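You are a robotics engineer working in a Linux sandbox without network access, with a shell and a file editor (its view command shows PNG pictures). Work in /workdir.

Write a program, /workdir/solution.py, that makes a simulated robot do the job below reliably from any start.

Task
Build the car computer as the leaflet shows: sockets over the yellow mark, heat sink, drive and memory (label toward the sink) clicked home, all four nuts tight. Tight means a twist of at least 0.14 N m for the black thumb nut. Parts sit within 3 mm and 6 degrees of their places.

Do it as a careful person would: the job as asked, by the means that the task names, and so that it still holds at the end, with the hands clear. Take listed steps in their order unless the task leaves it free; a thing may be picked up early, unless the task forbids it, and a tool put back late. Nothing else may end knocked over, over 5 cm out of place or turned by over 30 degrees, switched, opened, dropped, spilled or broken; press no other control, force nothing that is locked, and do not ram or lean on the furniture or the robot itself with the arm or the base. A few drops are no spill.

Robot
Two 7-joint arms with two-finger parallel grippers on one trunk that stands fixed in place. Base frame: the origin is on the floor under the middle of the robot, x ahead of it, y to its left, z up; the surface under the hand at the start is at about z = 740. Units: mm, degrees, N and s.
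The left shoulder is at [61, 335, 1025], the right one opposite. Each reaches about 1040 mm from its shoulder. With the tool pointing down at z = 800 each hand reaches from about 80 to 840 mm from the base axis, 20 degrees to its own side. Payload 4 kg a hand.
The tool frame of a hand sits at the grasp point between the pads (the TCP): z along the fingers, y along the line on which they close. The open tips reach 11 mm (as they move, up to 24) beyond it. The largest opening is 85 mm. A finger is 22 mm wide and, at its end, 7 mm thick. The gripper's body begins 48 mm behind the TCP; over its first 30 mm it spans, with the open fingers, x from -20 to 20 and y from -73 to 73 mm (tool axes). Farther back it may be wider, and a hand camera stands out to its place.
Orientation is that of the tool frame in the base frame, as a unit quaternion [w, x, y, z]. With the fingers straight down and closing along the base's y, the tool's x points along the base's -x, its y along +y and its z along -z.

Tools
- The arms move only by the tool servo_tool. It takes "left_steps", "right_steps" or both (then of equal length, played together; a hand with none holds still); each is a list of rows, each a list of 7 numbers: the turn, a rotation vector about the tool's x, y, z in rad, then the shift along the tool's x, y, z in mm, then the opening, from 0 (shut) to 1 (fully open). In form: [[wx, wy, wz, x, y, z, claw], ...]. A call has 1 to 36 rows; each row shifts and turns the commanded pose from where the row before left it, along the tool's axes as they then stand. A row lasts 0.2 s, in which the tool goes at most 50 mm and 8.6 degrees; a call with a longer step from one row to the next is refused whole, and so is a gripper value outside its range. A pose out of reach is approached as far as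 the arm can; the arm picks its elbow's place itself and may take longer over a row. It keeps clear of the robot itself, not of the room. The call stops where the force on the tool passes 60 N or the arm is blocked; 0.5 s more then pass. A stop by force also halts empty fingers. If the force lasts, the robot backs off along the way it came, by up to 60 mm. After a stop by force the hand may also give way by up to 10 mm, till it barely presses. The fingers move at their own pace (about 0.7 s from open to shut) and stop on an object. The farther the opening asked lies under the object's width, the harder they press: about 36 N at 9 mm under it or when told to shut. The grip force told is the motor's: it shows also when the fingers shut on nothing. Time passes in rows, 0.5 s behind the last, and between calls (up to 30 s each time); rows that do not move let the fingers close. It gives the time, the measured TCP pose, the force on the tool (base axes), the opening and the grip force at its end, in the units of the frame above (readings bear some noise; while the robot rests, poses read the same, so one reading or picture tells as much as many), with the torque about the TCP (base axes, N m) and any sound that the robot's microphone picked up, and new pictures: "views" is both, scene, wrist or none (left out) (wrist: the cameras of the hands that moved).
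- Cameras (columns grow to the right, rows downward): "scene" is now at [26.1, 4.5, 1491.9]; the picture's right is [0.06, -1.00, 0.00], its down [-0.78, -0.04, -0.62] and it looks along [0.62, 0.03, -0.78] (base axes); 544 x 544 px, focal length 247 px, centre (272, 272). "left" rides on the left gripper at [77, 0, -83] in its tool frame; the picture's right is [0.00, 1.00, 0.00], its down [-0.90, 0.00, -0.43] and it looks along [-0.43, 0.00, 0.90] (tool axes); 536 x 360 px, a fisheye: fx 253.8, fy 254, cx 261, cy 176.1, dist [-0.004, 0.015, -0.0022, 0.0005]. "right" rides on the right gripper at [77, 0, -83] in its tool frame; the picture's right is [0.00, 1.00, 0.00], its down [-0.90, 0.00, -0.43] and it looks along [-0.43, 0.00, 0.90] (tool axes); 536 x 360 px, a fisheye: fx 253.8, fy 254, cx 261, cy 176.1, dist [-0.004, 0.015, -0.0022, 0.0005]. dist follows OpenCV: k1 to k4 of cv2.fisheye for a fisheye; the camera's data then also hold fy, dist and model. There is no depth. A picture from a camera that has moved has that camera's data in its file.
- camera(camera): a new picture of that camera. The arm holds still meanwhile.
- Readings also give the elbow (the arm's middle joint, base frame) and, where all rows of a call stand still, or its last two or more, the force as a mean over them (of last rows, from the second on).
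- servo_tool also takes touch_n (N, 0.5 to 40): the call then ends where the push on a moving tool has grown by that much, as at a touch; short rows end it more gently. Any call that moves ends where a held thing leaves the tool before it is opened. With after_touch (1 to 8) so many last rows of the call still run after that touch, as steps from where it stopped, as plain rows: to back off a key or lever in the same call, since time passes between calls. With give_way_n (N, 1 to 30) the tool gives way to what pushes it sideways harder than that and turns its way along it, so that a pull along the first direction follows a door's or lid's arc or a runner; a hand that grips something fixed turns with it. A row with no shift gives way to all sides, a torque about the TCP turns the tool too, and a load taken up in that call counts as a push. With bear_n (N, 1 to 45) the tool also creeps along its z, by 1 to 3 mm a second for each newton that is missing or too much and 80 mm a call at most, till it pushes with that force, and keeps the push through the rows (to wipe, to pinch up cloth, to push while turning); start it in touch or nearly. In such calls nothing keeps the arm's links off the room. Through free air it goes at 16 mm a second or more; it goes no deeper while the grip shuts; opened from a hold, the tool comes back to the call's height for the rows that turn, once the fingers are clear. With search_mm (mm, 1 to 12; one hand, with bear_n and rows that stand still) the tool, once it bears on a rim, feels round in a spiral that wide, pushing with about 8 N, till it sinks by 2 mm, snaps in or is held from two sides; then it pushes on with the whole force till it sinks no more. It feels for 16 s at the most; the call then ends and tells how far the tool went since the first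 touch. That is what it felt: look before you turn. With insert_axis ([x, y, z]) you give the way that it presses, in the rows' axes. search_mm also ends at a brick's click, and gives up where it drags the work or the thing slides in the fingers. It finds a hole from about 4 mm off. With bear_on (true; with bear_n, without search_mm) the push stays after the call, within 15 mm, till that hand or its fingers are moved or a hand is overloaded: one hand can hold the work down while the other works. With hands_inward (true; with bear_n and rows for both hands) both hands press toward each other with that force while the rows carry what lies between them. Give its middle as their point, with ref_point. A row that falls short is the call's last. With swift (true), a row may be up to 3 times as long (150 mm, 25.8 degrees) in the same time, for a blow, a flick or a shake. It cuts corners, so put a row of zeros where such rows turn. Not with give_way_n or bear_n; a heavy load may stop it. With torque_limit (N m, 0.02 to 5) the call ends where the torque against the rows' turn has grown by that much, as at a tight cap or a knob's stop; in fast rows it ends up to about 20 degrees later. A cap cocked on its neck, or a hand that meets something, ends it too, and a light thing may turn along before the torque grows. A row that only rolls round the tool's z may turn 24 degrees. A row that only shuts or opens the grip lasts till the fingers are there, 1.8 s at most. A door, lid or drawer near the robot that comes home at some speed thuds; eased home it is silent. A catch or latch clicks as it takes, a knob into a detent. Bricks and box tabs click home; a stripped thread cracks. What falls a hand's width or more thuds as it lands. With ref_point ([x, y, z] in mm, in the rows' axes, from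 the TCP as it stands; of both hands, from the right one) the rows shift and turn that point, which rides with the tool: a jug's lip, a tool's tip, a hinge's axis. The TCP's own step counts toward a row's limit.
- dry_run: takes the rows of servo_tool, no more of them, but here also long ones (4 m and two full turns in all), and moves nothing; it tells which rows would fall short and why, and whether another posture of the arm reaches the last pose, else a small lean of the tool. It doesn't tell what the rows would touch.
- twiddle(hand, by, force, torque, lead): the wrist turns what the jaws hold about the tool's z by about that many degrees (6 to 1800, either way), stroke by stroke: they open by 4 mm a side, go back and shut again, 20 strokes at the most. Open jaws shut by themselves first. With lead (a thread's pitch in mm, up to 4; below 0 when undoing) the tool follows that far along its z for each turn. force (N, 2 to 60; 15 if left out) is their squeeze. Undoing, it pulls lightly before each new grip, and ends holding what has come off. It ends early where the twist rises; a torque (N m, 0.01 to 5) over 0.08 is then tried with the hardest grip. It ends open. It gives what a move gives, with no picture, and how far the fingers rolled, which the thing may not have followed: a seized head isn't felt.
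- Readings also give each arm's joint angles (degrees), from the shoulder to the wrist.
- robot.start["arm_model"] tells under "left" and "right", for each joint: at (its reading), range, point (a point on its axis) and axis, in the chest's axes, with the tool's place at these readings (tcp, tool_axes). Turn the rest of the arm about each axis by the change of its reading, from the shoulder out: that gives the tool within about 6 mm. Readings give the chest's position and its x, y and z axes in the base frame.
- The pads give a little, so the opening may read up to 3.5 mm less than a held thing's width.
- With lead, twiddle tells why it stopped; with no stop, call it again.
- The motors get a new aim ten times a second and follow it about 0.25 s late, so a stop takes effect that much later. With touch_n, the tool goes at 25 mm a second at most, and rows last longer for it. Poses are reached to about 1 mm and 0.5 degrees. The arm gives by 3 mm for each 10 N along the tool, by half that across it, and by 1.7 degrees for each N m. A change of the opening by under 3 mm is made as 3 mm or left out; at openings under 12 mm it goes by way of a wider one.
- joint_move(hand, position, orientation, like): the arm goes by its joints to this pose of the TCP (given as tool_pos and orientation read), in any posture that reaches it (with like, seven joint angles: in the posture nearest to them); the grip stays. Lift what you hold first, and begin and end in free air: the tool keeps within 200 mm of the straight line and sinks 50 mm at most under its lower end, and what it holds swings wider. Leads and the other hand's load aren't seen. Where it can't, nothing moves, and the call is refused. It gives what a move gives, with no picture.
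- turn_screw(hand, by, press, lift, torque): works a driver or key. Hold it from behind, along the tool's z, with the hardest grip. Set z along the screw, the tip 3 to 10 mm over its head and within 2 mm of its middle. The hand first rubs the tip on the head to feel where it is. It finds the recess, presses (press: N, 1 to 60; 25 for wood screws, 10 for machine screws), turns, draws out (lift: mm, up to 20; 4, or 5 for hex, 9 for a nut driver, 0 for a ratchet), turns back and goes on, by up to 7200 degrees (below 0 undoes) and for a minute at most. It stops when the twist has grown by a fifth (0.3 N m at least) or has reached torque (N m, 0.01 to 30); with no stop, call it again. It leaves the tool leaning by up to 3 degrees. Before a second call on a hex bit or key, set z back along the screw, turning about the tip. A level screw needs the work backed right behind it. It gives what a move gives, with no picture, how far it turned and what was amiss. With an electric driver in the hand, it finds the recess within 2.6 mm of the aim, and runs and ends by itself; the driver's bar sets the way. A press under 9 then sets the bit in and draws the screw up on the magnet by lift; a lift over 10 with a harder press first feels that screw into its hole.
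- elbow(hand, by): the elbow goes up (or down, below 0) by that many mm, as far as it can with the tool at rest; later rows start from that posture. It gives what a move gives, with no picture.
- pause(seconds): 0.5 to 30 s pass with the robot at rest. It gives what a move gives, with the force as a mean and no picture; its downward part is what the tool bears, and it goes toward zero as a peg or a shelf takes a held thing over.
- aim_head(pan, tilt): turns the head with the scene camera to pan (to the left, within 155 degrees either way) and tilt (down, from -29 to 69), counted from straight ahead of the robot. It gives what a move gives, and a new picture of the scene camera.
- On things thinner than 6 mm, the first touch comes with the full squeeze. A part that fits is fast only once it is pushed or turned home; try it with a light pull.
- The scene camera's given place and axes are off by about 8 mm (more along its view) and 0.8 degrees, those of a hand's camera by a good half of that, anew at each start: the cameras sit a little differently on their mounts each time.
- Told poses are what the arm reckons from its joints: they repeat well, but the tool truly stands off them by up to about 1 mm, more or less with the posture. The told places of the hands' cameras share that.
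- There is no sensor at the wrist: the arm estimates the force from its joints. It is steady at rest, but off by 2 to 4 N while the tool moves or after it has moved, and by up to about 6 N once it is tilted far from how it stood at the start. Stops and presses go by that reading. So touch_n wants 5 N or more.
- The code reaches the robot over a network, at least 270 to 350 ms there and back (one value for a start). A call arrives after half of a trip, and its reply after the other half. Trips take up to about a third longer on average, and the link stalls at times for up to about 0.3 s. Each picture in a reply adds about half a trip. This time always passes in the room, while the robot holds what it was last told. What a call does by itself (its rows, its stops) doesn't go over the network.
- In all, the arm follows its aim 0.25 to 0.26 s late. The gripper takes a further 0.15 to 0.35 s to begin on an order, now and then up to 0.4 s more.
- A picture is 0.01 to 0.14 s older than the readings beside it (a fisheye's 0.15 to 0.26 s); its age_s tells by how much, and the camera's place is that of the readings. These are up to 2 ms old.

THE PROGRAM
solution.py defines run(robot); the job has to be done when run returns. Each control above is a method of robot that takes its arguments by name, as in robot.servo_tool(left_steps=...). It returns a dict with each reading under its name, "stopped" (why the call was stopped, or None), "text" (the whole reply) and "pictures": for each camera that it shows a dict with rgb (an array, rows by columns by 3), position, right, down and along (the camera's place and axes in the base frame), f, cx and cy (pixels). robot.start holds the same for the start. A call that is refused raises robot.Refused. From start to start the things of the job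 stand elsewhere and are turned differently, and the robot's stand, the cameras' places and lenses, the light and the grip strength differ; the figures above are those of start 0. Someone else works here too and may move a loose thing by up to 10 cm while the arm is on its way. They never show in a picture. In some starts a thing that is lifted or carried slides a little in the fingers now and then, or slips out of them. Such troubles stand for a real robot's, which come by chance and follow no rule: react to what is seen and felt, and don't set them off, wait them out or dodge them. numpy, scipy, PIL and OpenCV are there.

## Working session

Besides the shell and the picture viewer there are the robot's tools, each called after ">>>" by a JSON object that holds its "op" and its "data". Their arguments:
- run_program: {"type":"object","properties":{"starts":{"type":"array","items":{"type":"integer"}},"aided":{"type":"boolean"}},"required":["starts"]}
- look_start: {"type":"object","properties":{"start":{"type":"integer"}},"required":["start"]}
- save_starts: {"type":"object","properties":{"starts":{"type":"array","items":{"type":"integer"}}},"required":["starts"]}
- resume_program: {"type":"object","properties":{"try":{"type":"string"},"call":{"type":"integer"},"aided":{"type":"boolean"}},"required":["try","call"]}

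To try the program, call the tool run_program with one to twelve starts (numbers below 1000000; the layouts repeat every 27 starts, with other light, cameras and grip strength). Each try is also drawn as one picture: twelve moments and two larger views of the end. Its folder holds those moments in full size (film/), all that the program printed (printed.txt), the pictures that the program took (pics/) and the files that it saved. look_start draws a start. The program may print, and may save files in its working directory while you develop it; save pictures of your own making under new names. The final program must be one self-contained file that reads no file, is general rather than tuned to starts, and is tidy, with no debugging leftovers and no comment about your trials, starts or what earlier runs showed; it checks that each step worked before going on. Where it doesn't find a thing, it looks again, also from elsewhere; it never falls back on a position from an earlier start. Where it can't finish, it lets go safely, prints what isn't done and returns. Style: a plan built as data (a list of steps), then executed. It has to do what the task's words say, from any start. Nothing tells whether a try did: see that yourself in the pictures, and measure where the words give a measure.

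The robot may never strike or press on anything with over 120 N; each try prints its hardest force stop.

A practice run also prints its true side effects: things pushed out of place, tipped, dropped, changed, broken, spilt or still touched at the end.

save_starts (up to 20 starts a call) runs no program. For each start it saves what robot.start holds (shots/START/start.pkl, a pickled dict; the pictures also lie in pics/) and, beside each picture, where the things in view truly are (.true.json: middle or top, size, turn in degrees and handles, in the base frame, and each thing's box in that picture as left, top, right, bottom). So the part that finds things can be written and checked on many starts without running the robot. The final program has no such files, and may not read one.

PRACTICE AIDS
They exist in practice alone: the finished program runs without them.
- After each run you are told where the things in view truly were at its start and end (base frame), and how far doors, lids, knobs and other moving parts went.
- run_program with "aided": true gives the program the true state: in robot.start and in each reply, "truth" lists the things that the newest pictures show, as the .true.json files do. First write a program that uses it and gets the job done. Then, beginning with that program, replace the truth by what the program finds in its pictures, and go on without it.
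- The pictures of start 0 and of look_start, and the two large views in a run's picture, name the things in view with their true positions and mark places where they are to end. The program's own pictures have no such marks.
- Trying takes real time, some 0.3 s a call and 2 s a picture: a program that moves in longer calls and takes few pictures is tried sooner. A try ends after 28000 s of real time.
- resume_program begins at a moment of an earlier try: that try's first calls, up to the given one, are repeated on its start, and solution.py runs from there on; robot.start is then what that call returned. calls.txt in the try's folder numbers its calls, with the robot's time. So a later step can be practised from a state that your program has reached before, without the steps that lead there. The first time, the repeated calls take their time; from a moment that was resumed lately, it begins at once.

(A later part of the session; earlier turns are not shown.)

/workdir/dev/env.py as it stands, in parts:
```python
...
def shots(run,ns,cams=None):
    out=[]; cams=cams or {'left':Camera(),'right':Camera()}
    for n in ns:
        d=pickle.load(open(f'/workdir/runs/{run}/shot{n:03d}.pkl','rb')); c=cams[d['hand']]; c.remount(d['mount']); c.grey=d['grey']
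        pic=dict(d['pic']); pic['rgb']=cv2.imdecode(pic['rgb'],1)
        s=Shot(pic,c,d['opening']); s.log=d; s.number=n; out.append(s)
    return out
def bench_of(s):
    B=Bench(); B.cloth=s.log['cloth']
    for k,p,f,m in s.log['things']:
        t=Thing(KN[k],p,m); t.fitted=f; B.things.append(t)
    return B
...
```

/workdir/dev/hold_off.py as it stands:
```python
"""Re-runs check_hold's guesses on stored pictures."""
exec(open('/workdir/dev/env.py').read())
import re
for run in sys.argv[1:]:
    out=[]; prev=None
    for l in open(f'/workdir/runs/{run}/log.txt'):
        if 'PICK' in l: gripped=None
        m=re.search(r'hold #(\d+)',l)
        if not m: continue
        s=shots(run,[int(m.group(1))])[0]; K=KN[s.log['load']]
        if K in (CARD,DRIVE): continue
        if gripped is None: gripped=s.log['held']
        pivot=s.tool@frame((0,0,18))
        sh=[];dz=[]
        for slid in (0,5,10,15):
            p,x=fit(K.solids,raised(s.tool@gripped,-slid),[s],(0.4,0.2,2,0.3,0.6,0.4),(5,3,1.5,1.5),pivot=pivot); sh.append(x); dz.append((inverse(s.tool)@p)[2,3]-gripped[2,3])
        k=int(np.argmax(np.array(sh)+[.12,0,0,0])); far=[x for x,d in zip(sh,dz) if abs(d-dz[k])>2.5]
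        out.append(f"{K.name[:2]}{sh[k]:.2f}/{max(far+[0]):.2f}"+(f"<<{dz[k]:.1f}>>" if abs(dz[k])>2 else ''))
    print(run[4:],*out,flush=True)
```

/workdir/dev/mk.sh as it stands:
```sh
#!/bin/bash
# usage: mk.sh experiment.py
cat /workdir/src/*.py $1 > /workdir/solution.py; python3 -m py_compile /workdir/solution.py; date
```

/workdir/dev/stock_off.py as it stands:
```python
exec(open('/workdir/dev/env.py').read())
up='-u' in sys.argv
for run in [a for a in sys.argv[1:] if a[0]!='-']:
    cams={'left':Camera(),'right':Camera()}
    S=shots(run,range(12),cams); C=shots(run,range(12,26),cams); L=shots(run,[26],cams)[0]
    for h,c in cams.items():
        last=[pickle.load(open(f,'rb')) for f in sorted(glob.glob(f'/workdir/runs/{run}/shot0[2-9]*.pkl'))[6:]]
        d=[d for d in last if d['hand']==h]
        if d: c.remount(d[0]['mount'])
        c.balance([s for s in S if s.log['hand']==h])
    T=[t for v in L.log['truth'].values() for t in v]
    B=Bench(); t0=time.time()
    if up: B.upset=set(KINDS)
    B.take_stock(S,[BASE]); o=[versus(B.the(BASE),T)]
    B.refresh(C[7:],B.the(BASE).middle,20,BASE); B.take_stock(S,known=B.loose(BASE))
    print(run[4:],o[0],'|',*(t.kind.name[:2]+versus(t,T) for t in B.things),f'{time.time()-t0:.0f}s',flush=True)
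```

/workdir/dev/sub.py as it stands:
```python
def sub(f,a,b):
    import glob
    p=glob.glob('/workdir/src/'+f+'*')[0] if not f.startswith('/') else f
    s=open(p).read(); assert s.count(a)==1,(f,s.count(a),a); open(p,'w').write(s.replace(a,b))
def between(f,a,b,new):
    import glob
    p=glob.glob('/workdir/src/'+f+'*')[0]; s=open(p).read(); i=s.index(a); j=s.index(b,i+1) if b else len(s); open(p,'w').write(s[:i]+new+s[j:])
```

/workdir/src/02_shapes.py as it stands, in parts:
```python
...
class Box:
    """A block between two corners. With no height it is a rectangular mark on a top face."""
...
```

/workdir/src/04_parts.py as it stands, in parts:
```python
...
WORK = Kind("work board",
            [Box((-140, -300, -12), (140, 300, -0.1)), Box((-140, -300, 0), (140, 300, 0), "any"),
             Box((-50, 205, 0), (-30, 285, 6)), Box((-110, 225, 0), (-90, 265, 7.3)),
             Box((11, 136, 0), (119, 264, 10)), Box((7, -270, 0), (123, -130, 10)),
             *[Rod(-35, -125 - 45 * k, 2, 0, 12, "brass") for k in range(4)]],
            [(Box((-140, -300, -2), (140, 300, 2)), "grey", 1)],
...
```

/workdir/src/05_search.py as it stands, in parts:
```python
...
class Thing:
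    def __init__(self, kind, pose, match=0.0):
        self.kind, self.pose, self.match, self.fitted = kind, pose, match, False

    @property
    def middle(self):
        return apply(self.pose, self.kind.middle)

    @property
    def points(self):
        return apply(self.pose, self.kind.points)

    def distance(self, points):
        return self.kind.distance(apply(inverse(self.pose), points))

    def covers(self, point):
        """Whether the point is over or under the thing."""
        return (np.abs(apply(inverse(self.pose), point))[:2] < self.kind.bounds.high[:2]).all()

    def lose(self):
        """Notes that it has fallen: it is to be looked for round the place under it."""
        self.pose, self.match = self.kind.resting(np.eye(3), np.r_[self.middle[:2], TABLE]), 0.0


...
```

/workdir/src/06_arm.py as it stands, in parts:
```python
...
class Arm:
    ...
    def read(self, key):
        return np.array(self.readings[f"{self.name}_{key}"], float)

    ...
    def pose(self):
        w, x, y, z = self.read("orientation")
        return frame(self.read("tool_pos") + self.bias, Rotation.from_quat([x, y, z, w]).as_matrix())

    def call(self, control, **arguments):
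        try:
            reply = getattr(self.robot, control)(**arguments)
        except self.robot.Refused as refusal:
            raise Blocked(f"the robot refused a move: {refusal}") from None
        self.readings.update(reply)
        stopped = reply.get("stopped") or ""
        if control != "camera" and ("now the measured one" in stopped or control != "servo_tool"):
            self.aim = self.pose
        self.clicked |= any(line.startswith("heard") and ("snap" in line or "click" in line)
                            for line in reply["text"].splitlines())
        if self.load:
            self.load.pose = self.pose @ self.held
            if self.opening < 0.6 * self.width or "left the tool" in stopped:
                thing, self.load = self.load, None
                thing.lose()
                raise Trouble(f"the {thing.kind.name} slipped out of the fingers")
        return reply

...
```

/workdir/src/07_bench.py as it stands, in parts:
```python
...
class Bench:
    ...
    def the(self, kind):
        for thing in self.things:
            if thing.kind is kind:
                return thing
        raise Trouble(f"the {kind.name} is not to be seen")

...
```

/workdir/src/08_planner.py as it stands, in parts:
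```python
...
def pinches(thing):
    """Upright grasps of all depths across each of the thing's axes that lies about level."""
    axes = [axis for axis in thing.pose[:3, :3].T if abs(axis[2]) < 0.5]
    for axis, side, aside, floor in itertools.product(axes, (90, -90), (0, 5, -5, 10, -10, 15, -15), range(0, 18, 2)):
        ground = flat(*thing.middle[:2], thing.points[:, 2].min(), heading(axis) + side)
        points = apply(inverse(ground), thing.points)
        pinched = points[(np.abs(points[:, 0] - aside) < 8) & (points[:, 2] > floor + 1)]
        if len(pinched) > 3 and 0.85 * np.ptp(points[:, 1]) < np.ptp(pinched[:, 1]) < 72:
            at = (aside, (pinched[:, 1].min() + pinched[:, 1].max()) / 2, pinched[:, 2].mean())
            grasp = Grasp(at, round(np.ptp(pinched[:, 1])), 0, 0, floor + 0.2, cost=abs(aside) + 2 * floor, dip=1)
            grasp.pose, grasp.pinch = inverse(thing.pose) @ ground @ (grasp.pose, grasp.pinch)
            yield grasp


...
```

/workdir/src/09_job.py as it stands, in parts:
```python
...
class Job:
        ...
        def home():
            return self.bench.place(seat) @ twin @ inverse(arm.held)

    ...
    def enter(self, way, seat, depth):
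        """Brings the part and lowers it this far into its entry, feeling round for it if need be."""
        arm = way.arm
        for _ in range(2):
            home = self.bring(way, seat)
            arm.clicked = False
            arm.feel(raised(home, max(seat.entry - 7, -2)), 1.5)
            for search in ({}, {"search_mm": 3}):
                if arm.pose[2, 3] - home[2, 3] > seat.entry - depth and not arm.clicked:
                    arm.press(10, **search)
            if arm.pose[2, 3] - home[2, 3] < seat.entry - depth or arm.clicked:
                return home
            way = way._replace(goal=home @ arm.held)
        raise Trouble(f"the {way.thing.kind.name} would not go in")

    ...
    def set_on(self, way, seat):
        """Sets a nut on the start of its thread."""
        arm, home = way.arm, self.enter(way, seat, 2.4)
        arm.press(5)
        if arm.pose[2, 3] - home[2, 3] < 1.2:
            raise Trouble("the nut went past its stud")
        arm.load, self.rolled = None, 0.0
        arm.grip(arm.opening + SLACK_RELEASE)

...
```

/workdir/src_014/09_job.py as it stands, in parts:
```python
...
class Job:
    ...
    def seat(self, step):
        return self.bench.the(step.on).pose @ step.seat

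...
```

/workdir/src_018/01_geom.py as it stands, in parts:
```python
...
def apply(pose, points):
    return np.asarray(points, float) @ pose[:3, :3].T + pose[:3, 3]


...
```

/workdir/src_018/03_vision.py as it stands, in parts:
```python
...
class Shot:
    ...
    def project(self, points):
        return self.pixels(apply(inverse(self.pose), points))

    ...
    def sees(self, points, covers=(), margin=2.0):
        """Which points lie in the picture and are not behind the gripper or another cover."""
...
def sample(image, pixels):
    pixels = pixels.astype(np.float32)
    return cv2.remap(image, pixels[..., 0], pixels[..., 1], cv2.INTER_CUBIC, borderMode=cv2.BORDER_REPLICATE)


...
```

```bash
cd /workdir; sed -n '/begin heat/,/=== heat sink done/p' runs/020_start24/log.txt | cut -c1-170 | tail -18; grep -h 'hold #' runs/020*/log.txt runs/019*/log.txt | awk '{print}' | grep -vE 'total \[ *[-0-9.]+ +[-0-9.]+ +-?[01]\.' | cut -c1-170
```

```text
[118|218]   l servo 1 [428.7 256.9 791.2] j[12. 29. 22.] l0 e1377 F [-0.9 -0.1 -0.7] w52.1 
[119|221]   l servo 7 touch_n=11 [429.1 257.1 770.1] j[12. 25. 22.] l0 e1364 F [ 0.  -0.6 -0.5] w52.1 
[120|222]   l servo 1 [429.1 257.1 770.2] j[12. 25. 22.] l0 e1364 F [ 0.  -0.5 -0.4] w40.0 
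[121|224]   l servo 4 [429.3 257.  784.5] j[12. 28. 22.] l0 e1372 F [-0.1 -0.9 -1.7] w40.0 
[122|228]   l servo 16 [588.4  36.7 878.1] j[  1.  68. -29.] l0 e1306 F [-1.4  0.1 -0.2] w40.0 
[123|228]  hold #36 share 0.33 change [-0.1 -0.1  0. ] [0.1 0.  0. ] total [-0.1 -0.3  0.3] [0.1 0.  0. ]  vs[1,0,-0 y0.0 T0]
[123|228]  measure #36 main board True share 0.72 moved [-0.  -0.3 -0.6] 0.3deg -> (589.1,21.1,769.0 y-0.3 t0.1)  vs[1,-1,-0 y-90.0 T0]
[124|232]   l servo 7 touch_n=9 [588.2  37.1 811.2] j[  1.  60. -29.] l0 e1281 F [ 2.   0.2 -0.2] w40.0 
[125|232]  hold #37 share 0.36 change [ 0.3  0.2 -9.4] [ 0.  -0.  -0.1] total [ 0.2 -0.1 -9. ] [ 0.1 -0.  -0.1]  vs[1,-0,0 y0.0 T0]
[125|232]  measure #37 main board True share 0.74 moved [ 0.3 -0.  -0.4] 0.1deg -> (589.3,21.1,769.2 y-0.2 t0.1)  vs[1,-1,-0 y-90.0 T0]
[126|234]   l servo 1 [588.8  37.1 817.4] j[  1.  60. -29.] l0 e1283 F [-0.2 -1.8 -1.1] w40.0 
[127|235]   l servo 1 [588.7  36.5 818.1] j[  1.  60. -29.] l0 e1285 F [-0.9 -0.6 -1.8] w40.0 
[127|235]  home [589.2  36.9 812.2]
[128|237]   l servo 6 touch_n=9 [589.   36.6 810.2] j[  1.  59. -29.] l0 e1282 F [ 0.5 -1.4 -0.6] w40.0 
[129|239]   l servo 5 bear_n=20 [589.5  37.3 802.3] j[  1.  58. -29.] l0 e1278 F [-5.6  5.2 18.4] w40.0  heard: snap
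[130|240]   l servo 1 [589.8  37.2 801.9] j[  1.  58. -29.] l0 e1277 F [ 0.6 -1.5  3.1] w48.7 
[131|242]   l servo 4 [589.7  36.9 818.6] j[  1.  60. -29.] l0 e1285 F [ 0.4 -0.5 -1.1] w48.7 
[131|242] === heat sink done cpu 2
[535|1001]  hold #140 share 0.16 change [ 0.   0.3 -2.5] [-0.2  0.   0. ] total [ 0.  -0.2 -2.7] [-0.2  0.   0. ]  vs[1,0,0 y45.0 T0]
[537|1003]  hold #141 share 0.33 change [ 0.  -0.4  0.2] [0.1 0.  0. ] total [ 0.1 -0.5 -2.5] [-0.1  0.   0. ]  vs[1,1,-2 y45.0 T0]
[460|930]  hold #114 share 0.98 change [  0.2  -0.5 -12.8] [-0.3 -0.   0. ] total [  0.2  -0.5 -13.4] [-0.3 -0.   0. ]  vs[0,-1,12 y-81.0 T1]
[462|931]  hold #115 share 0.97 change [ 0. -0. -0.] [-0.  -0.1  0. ] total [  0.2  -0.5 -13.4] [-0.4 -0.1  0. ]  vs[1,-0,-1 y-81.0 T0]
[622|1387]  hold #151 share 0.16 change [ 0.   0.  -2.9] [-0.2  0.   0. ] total [ 0.  -0.1 -2.7] [-0.2  0.   0. ]  vs[-0,-1,0 y160.0 T0]
[624|1389]  hold #152 share 0.34 change [ 0.1 -0.1 -0.2] [-0.1  0.   0. ] total [ 0.1 -0.3 -2.9] [-0.3  0.   0. ]  vs[-0,-1,-3 y160.0 T0]
[456|935]  hold #116 share 0.17 change [-1.  -0.2 -2.3] [-0.   0.6  0. ] total [-1.4 -0.2 -3.2] [-0.   0.6  0. ]  vs[-1,-0,2 y90.0 T0]
[458|940]  hold #117 share 0.28 change [ 0. -0.  0.] [-0.  -0.1  0. ] total [-1.4 -0.2 -3.2] [-0.1  0.5  0.1]  vs[-0,-0,-0 y90.0 T0]
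[760|1839]  hold #186 share 0.32 change [-0.1 -0.2 -2. ] [-0.3  0.  -0. ] total [-0.  -0.3 -2.2] [-0.2  0.  -0. ]  vs[0,-1,0 y-179.0 T0]
[125|232]  hold #37 share 0.36 change [ 0.3  0.2 -9.4] [ 0.  -0.  -0.1] total [ 0.2 -0.1 -9. ] [ 0.1 -0.  -0.1]  vs[1,-0,0 y0.0 T0]
```

```bash
cd /workdir; sed -i 's/\[.12,0,0,0\]/[.25,0,0,0]/; s/out.append(f"{K.name\[:2\]}{sh\[k\]:.2f}\/{max(far+\[0\]):.2f}"+(f"<<{dz\[k\]:.1f}>>" if abs(dz\[k\])>2 else .*$/out.append(f"{K.name[:2]}{np.round(sh,2)}<<{dz[k]:.1f}>>" if abs(dz[k])>2 else f"{K.name[:2]}{sh[0]:.1f}")/' dev/hold_off.py; python dev/hold_off.py 020_start24 020_start0 020_start11 020_start1 020_start23 018_start12 018_start20 018_start23| cut -c1-420
```

```text
start24 ma0.8 ma0.7 he0.7 he[0.49 0.46 0.76 0.33]<<9.3>>
start0 ma0.8 ma0.7 he0.8 he0.6 sp1.0 sp1.0 sp1.0 sp1.0 sp1.0 sp1.0 sp1.0 sp1.0 to0.7 to0.7 th[0.86 0.88 0.2  0.16]<<2.5>> th[0.55 0.55 0.37 0.33]<<2.3>> th0.6 th0.5 th0.7 th0.6 th0.7 th0.5
start11 ma0.8 ma0.8 he0.8 he0.6 sp1.0 sp1.0 sp1.0 sp1.0 sp1.0 sp0.9 sp1.0 sp0.9 to0.7 to0.6 th0.7 th0.4 th0.8 th[0.53 0.55 0.35 0.32]<<2.0>> th0.7 th0.5 th0.5 th0.4
start1 ma0.8 ma0.8 he0.8 he0.5 sp1.0 sp1.0 sp[0.21 0.45 0.98 0.98]<<12.9>> sp[0.28 0.5  0.97 0.97]<<12.9>> sp1.0 sp0.9 sp1.0 sp0.9 to0.6 to0.7 th0.6 th0.6 th0.3 th[0.72 0.82 0.12 0.14]<<2.8>> th[0.52 0.52 0.15 0.32]<<3.1>> th0.5 th0.4 th0.5 th0.3 th0.2 th0.8 th0.9 th0.5 th[0.28 0.23 0.22 0.29]<<2.4>>
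start23 ma0.8 ma0.8 he0.6 he0.6 sp1.0 sp0.9 sp1.0 sp0.8 sp1.0 sp1.0 sp1.0 sp0.9 to0.7 to0.7 th0.6 th0.4 th0.7 th0.5 th0.7 th0.6 th0.7 th0.9 th0.6 th0.7
start12 ma0.8 ma0.8 he0.9 he0.5 sp1.0 sp1.0 sp1.0 sp1.0 sp1.0 sp1.0 sp0.6 sp1.0 sp1.0 sp1.0 to0.7 to0.7 th0.6 th0.7 th0.5
start20 ma0.8 ma0.8 he0.9 he0.6 sp1.0 sp1.0 sp1.0 sp0.8 sp1.0 sp1.0 sp1.0 sp0.9 to0.7 to0.7 th0.2 th0.3 th0.8 th0.5 th0.6 th0.6 th0.7 th1.0 th0.6 th0.3
start23 ma0.8 ma0.8 he0.6 he0.7 sp0.9 sp1.0 sp1.0 sp1.0 sp1.0 sp1.0 sp0.9 sp0.9 to0.6 to0.6 th0.5 th0.5 th0.7 th0.3 th0.4 th0.4 th0.8 th0.6 th0.6 th0.5 th0.7 th0.8 th0.6 th0.4
```

```bash
cd /workdir; cat > /tmp/e.py <<'E'
exec(open('/workdir/dev/sub.py').read())
sub('06','''    def call(self, control, **arguments):''','''    @property
    def slid(self):
        """How far the load seems to have slid toward the finger tips; one picture may be wrong about that."""
        return max(self.held[2, 3] - self.gripped[2, 3], 0)

    def call(self, control, **arguments):''')
sub('09','''                if arm.pose[2, 3] - home[2, 3] > seat.entry - depth and not arm.clicked:''','''                if arm.pose[2, 3] - home[2, 3] + arm.slid > seat.entry - depth and not arm.clicked:''')
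sub('09','''if arm.pose[2, 3] - home[2, 3] < 1.2:''','''if arm.pose[2, 3] - home[2, 3] + arm.slid < 1.2:''')
sub('08','''(points[:, 2] > floor + 1)]''','''(points[:, 2] > floor + 1.2)]''')
sub('08','''0.85 * np.ptp(points[:, 1])''','''0.93 * np.ptp(points[:, 1])''')
sub('08','''cost=abs(aside) + 2 * floor''','''cost=abs(aside) + 8 * floor''')
sub('08','''range(0, 18, 2)):''','''range(18)):''')
E
python /tmp/e.py; (python dev/tight_off.py CARD:019_start16:81 CARD:019_start7:81 CARD:020_start24:89 CARD:020_start24:100 CARD:020_start24:111 > /tmp/o0 & python dev/tight_off.py  CARD:018_start16:51 DRIVE:019_start24:46 DRIVE:019_start11:83 CARD:020_start24:132 CARD:020_start12:102 > /tmp/o1; wait); cat /tmp/o0 /tmp/o1; grep -h -A7 WAYOUT runs/020_start{16,7,11,1,0,23}/log.txt | grep -E 'WAYOUT|servo 1 .*F' | cut -c1-200
```

```text
CARD:019_start16:81 1.26[1,-1,-1 T90/91 y-81] L23 w30 g5(0,0) L65 w67.6 g5(62,28) L15 w3 g0(0,0)  1s
CARD:019_start7:81 1.58[-0,1,-1 T104/104 y178] L23 w67 g10(0,0) L88 w67.6 g5(1,1) L91 w67.6 g5(54,36) L18 w3 g0(0,0)  1s
CARD:020_start24:89 1.44[1,-0,-1 T99/100 y-180] L43 w67 g18(0,0) L69 w67.6 g5(1,1) L64 w67.6 g5(62,28) L15 w3 g0(0,0)  1s
CARD:020_start24:100 1.54[1,-1,-1 T90/90 y-175] FAIL 0s
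CARD:020_start24:111 1.54[2,-1,-1 T90/90 y-115] FAIL 0s
CARD:018_start16:51 1.48[-0,0,-1 T84/83 y-34] L12 w67 g0(0,0) L70 w67.6 g5(1,1) L66 w67.6 g5(62,28) L15 w3 g0(0,0)  1s
DRIVE:019_start24:46 1.23[1,-1,-0 T83/82 y-38] L42 w25 g15(0,0) L80 w24.4 g5(1,1) L72 w24.4 g5(54,36) L5 w8 g0(0,0)  3s
DRIVE:019_start11:83 1.26[1,-0,-1 T91/90 y-88] R27 w35 g0(0,0) R89 w24.4 g5(1,1) L70 w24.4 g5(62,28) L9 w8 g0(0,0)  2s
CARD:020_start24:132 1.58[1,-0,-1 T90/90 y173] FAIL 0s
CARD:020_start12:102 1.58[-1,1,-1 T92/94 y-111] L33 w67 g8(0,0) R96 w67.6 g5(1,1) L89 w67.6 g5(62,28) L21 w3 g0(0,0)  1s
[204|386]  WAYOUT cpu 0.5 ('left memory card cost 27 (608.8,92.3,763.9 y86.4 t91.0) -> (369.5,-58.0,751.9 y131.4 t91.0) lean 0,0 grasp [20.7 -1.8 14.6]', 30, 21)
[207|407]   l servo 1 [594.1  99.  801.9] j[19. 56. 60.] l0 e1284 F [ 0.6 -0.7  0.2] w42.0 
[209|411]   l servo 1 [594.2  99.4 783.2] j[19. 54. 60.] l0 e1275 F [ 0.4 -0.2  0.3] w30.0 
[209|381]  WAYOUT cpu 1.5 ('right flash drive cost 37 (605.1,-28.1,780.7 y166.4 t90.0) -> (460.7,-8.8,752.2 y121.4 t90.0) lean 0,0 grasp [-0.  16.4  6. ]', 8, 23)
[212|397]   r servo 1 [605.5 -22.8 819.8] j[34. 69. 26.] l0 e1237 F [-1.3  0.6 -0.8] w20.0 
[214|401]   r servo 1 [606.1 -23.  796.7] j[36. 67. 24.] l0 e1225 F [-1.5  0.4 -0.7] w8.0 
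[368|718]  WAYOUT cpu 0.4 ('left memory card cost 10 (647.8,102.3,756.4 y93.3 t90.5) -> (401.8,-46.9,745.2 y138.3 t90.5) lean 0,0 grasp [22.7 -2.5 14.8]', 30, 8)
[371|742]   l servo 1 [633.3 102.7 795.9] j[16. 61. 60.] l0 e1258 F [-0.4 -1.2  1.1] w41.5 
```

```bash
cd /workdir; cat > /tmp/a.py <<'E'
exec(open('/workdir/dev/env.py').read())
def ortho(run,ns,z,x0,x1,y0,y1,sc=3):
    S=shots(run,ns); B=bench_of(S[-1]); W=B.the(WORK).pose
    g=np.mgrid[x1:x0:-1/sc,y1:y0:-1/sc].transpose(1,2,0); P=apply(W,np.c_[g.reshape(-1,2),np.full(g.shape[0]*g.shape[1],z)])
    ims=[]
    for s in S:
        im=sample(s.image,s.project(P).reshape(*g.shape)); ok=s.sees(P).reshape(g.shape[:2]); im[~ok]=np.nan; ims.append(im)
    im=np.nan_to_num(np.nanmedian(ims,0)).clip(0,255).astype(np.uint8)[:,:,::-1].copy()
    for b in WORK.solids[2:6]:
        cv2.rectangle(im,(int((y1-b.high[1])*sc),int((x1-b.high[0])*sc)),(int((y1-b.low[1])*sc),int((x1-b.low[0])*sc)),(0,255,255),1)
    return im
import warnings; warnings.simplefilter('ignore')
a=ortho('020_start24',range(100,105),9,-120,140,100,300,2)
n=len(glob.glob('/workdir/runs/020_start0/shot*'))
b=ortho('020_start1',range(153,163),9,-120,140,-300,-100,2)
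cv2.imwrite('/workdir/v/a.png',cv2.resize(np.hstack([a,b]),None,fx=1.5,fy=1.5))
E
python /tmp/a.py
```

```text
(no output)
```

View /workdir/v/a.png

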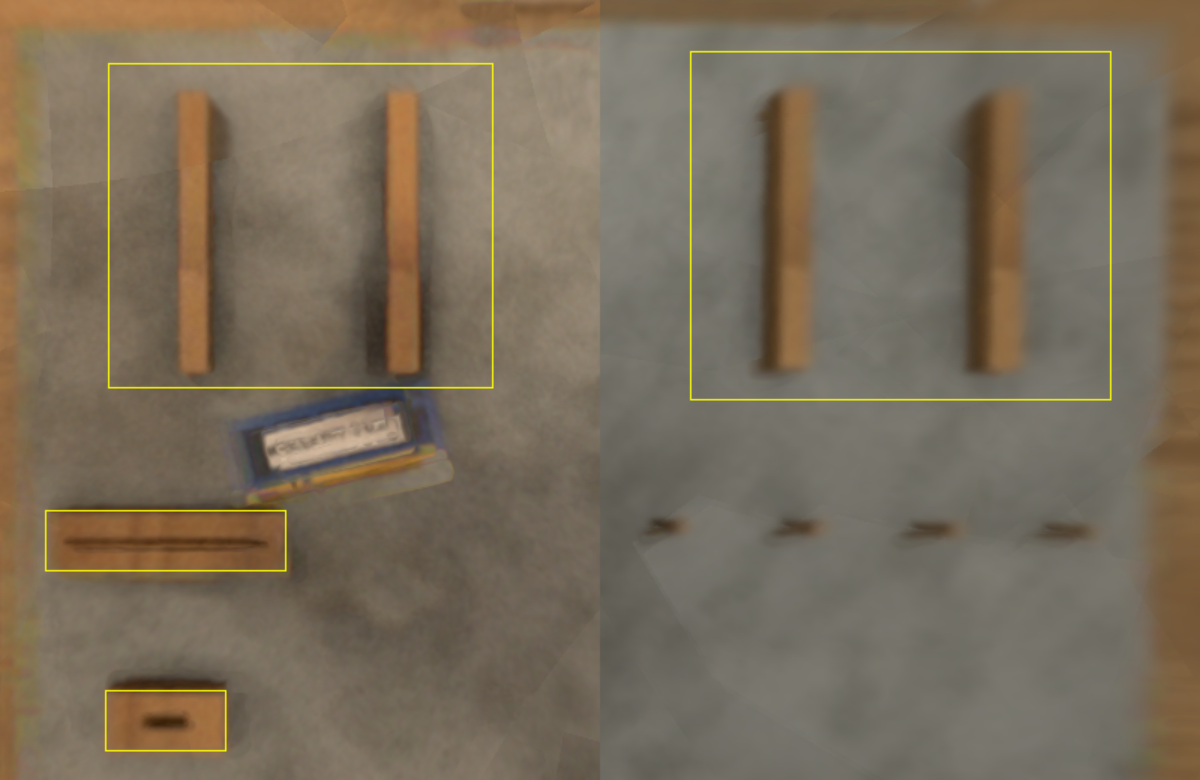

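```bash
cd /workdir; cat > /tmp/e.py <<'E'
exec(open('/workdir/dev/sub.py').read())
sub('04','Box((11, 136, 0), (119, 264, 10)), Box((7, -270, 0), (123, -130, 10)),','Box((16, 160, 0), (111, 240, 10)), Box((16, -240, 0), (111, -160, 10)),')
E
python /tmp/e.py; (python dev/tight_off.py CARD:020_start24:89 CARD:020_start24:100 CARD:020_start24:111 CARD:020_start24:132 > /tmp/o0;  python dev/stock_off.py 020_start0 020_start1 020_start11 018_start20  >/tmp/o2 & python dev/stock_off.py 020_start12 020_start23 018_start3 018_start5 > /tmp/o1; wait); cat /tmp/o0;  cat /tmp/o2 /tmp/o1 | grep -oE '^start[0-9]+|(wo|ma|to|me)[0-9.]+[[(][^])]*.' | tr '\n' ' ' | sed 's/start/\n/g'; echo; python dev/plan_off.py | grep -E -- '->|FAIL' | cut -c1-210
```

```text
CARD:020_start24:89 1.44[1,-0,-1 T99/100 y-180] L82 w67.6 g5(10,1) L64 w67.6 g5(62,28) L15 w3 g0(0,0)  0s
CARD:020_start24:100 1.54[1,-1,-1 T90/90 y-170] L93 w67.6 g5(28,28) L64 w67.6 g5(62,28) L15 w3 g0(0,0)  0s
CARD:020_start24:111 1.54[2,-1,-1 T90/90 y-116] L95 w67.6 g5(28,28) L64 w67.6 g5(62,28) L15 w3 g0(0,0)  0s
CARD:020_start24:132 1.58[1,-0,-1 T90/90 y175] L97 w67.6 g5(28,28) L64 w67.6 g5(62,28) L15 w3 g0(0,0)  0s

0 wo1.20[1,-0,-1] ma1.20[3,0,-1] to1.23[0,0,-1] me0.76[3,1,1] 
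1 wo1.12[1,-1,-1] ma1.21[-0,-2,-1] to1.14[1,-2,-1] me1.02[0,-1,-1] 
11 wo1.29[1,0,-1] ma1.31[1,0,-1] to1.18[1,0,-2] me0.64[0,-0,-1] 
20 wo0.90[-2,-1,-1] ma1.17[-0,-1,-1] to1.23[0,0,-1] me1.00[0,1,1] 
12 wo1.08[-1,0,-1] ma1.32[0,1,-1] to1.19[-0,1,-1] me0.69[0,1,0] 
23 wo1.17[1,0,-1] ma1.17[0,0,-1] to1.07[-0,0,-2] me1.09[-1,0,-1] 
3 wo1.12[-1,-1,-1] ma1.27[-0,-0,-1] to1.00[1,-0,-2] me1.03[-1,-0,0] 
5 wo1.07[1,0,-1] ma1.29[1,-0,-2] to1.10[2,1,-2] me0.95[0,-1,-1] 
1: base [678. -69.] y118 lack 53 -> [647.   8. 758.] l9 h20 lack 6 ma:L22(12,12) he:L3 dr:L9 me:L26 sp:L7 sp:R8 sp:R0 sp:R0 to:R16(8,8) nu:R4>L7 nu:R9 nu:R1 nu:L120(45,45)>L78(45,45)>R0 2s
4: base [648. -83.] y-1 lack 51 -> [453.  40. 746.] r1 h60 lack 0 ma:L11 he:L2 dr:L4 me:L14 sp:R1 sp:R1 sp:R0 sp:R1 to:R1 nu:L0 nu:L1 nu:R3 nu:R45(16,30)>R0 2s
10: base [676.  26.] y83 lack 44 -> [638.  12. 758.] l3 h20 lack 0 ma:L12(6,6) he:L2 dr:L5 me:L23 sp:L3 sp:R7 sp:L0 sp:R0 to:R17(8,8) nu:L4 nu:R9 nu:R21 nu:L118(60,30)>L78(45,45)>R0 3s
11: base [638. -28.] y0 lack 17 -> [638.   2. 758.] l0 h20 lack 3 ma:L1 he:L3 dr:L8 me:L25 sp:L5 sp:R6 sp:R0 sp:R0 to:R2 nu:L5 nu:R7 nu:L1 nu:R2 1s
14: base [640. -28.] y0 lack 19 -> [620. -18. 758.] r0 h20 lack 0 ma:L1 he:R8(21,0) dr:L6 me:L23 sp:L2 sp:R2 sp:R0 sp:R0 to:R1 nu:L3 nu:R0 nu:R3 nu:R24 2s
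17: base [688.  22.] y0 lack 48 -> [638.  12. 758.] l4 h20 lack 0 ma:L12(6,6) he:L2 dr:L6 me:L23 sp:L3 sp:R8 sp:L1 sp:R77(30,60)>R0 to:R17(8,8) nu:L4 nu:R8 nu:R1 nu:R6 1s
19: base [599.   8.] y178 lack 0 -> [598.  12. 758.] l11 h20 lack 0 ma:L1 he:L1 dr:L4 me:L15 sp:L2 sp:R2 sp:L0 sp:R0 to:R1 nu:L0 nu:R2 nu:R2 nu:R9 2s
20: base [459.  31.] y7 lack 0 -> [528.  32. 758.] r3 h20 lack 0 ma:L1 he:L15 dr:L4 me:L15 sp:R1 sp:L1 sp:L0 sp:R0 to:R2 nu:R0 nu:L0 nu:R3 nu:R110(30,60)>L0 1s
22: base [638. -28.] y0 lack 16 -> [628. -18. 758.] l0 h20 lack 3 ma:L1 he:L2 dr:L8 me:L25 sp:L4 sp:R2 sp:R0 sp:R77(30,60)>R0 to:R1 nu:L5 nu:R0 nu:R2 nu:R2 1s
23: base [688. -78.] y0 lack 83 -> [488.   2. 746.] r1 h60 lack 0 ma:L21(6,6) he:L2 dr:L4 me:L14 sp:R1 sp:R1 sp:R0 sp:R0 to:R14(8,8) nu:R0 nu:R0 nu:L0 nu:R128(45,45)>L73(45,45)>R0 3s
25: base [607. -83.] y-109 lack 0 -> [598. -68. 758.] r3 h20 lack 1 ma:L4 he:R1 dr:L9 me:L24 sp:R1 sp:R2 sp:R0 sp:R1 to:R1 nu:R0 nu:R0 nu:R0 nu:L122(60,30)>L81(45,45)>L0 2s
26: base [638. -28.] y0 lack 17 -> [638.   2. 758.] l0 h20 lack 2 ma:L1 he:R6(14,0) dr:L7 me:L25 sp:L5 sp:R6 sp:R0 sp:L72(30,60)>R0 to:R2 nu:L6 nu:R7 nu:R2 nu:R3 1s
```

```bash
cd /workdir; cp -r src src_020; dev/mk.sh "dev/hooks.py"; python -c "import solution"; rm -f log.txt
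```

```text
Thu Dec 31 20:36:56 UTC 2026
```

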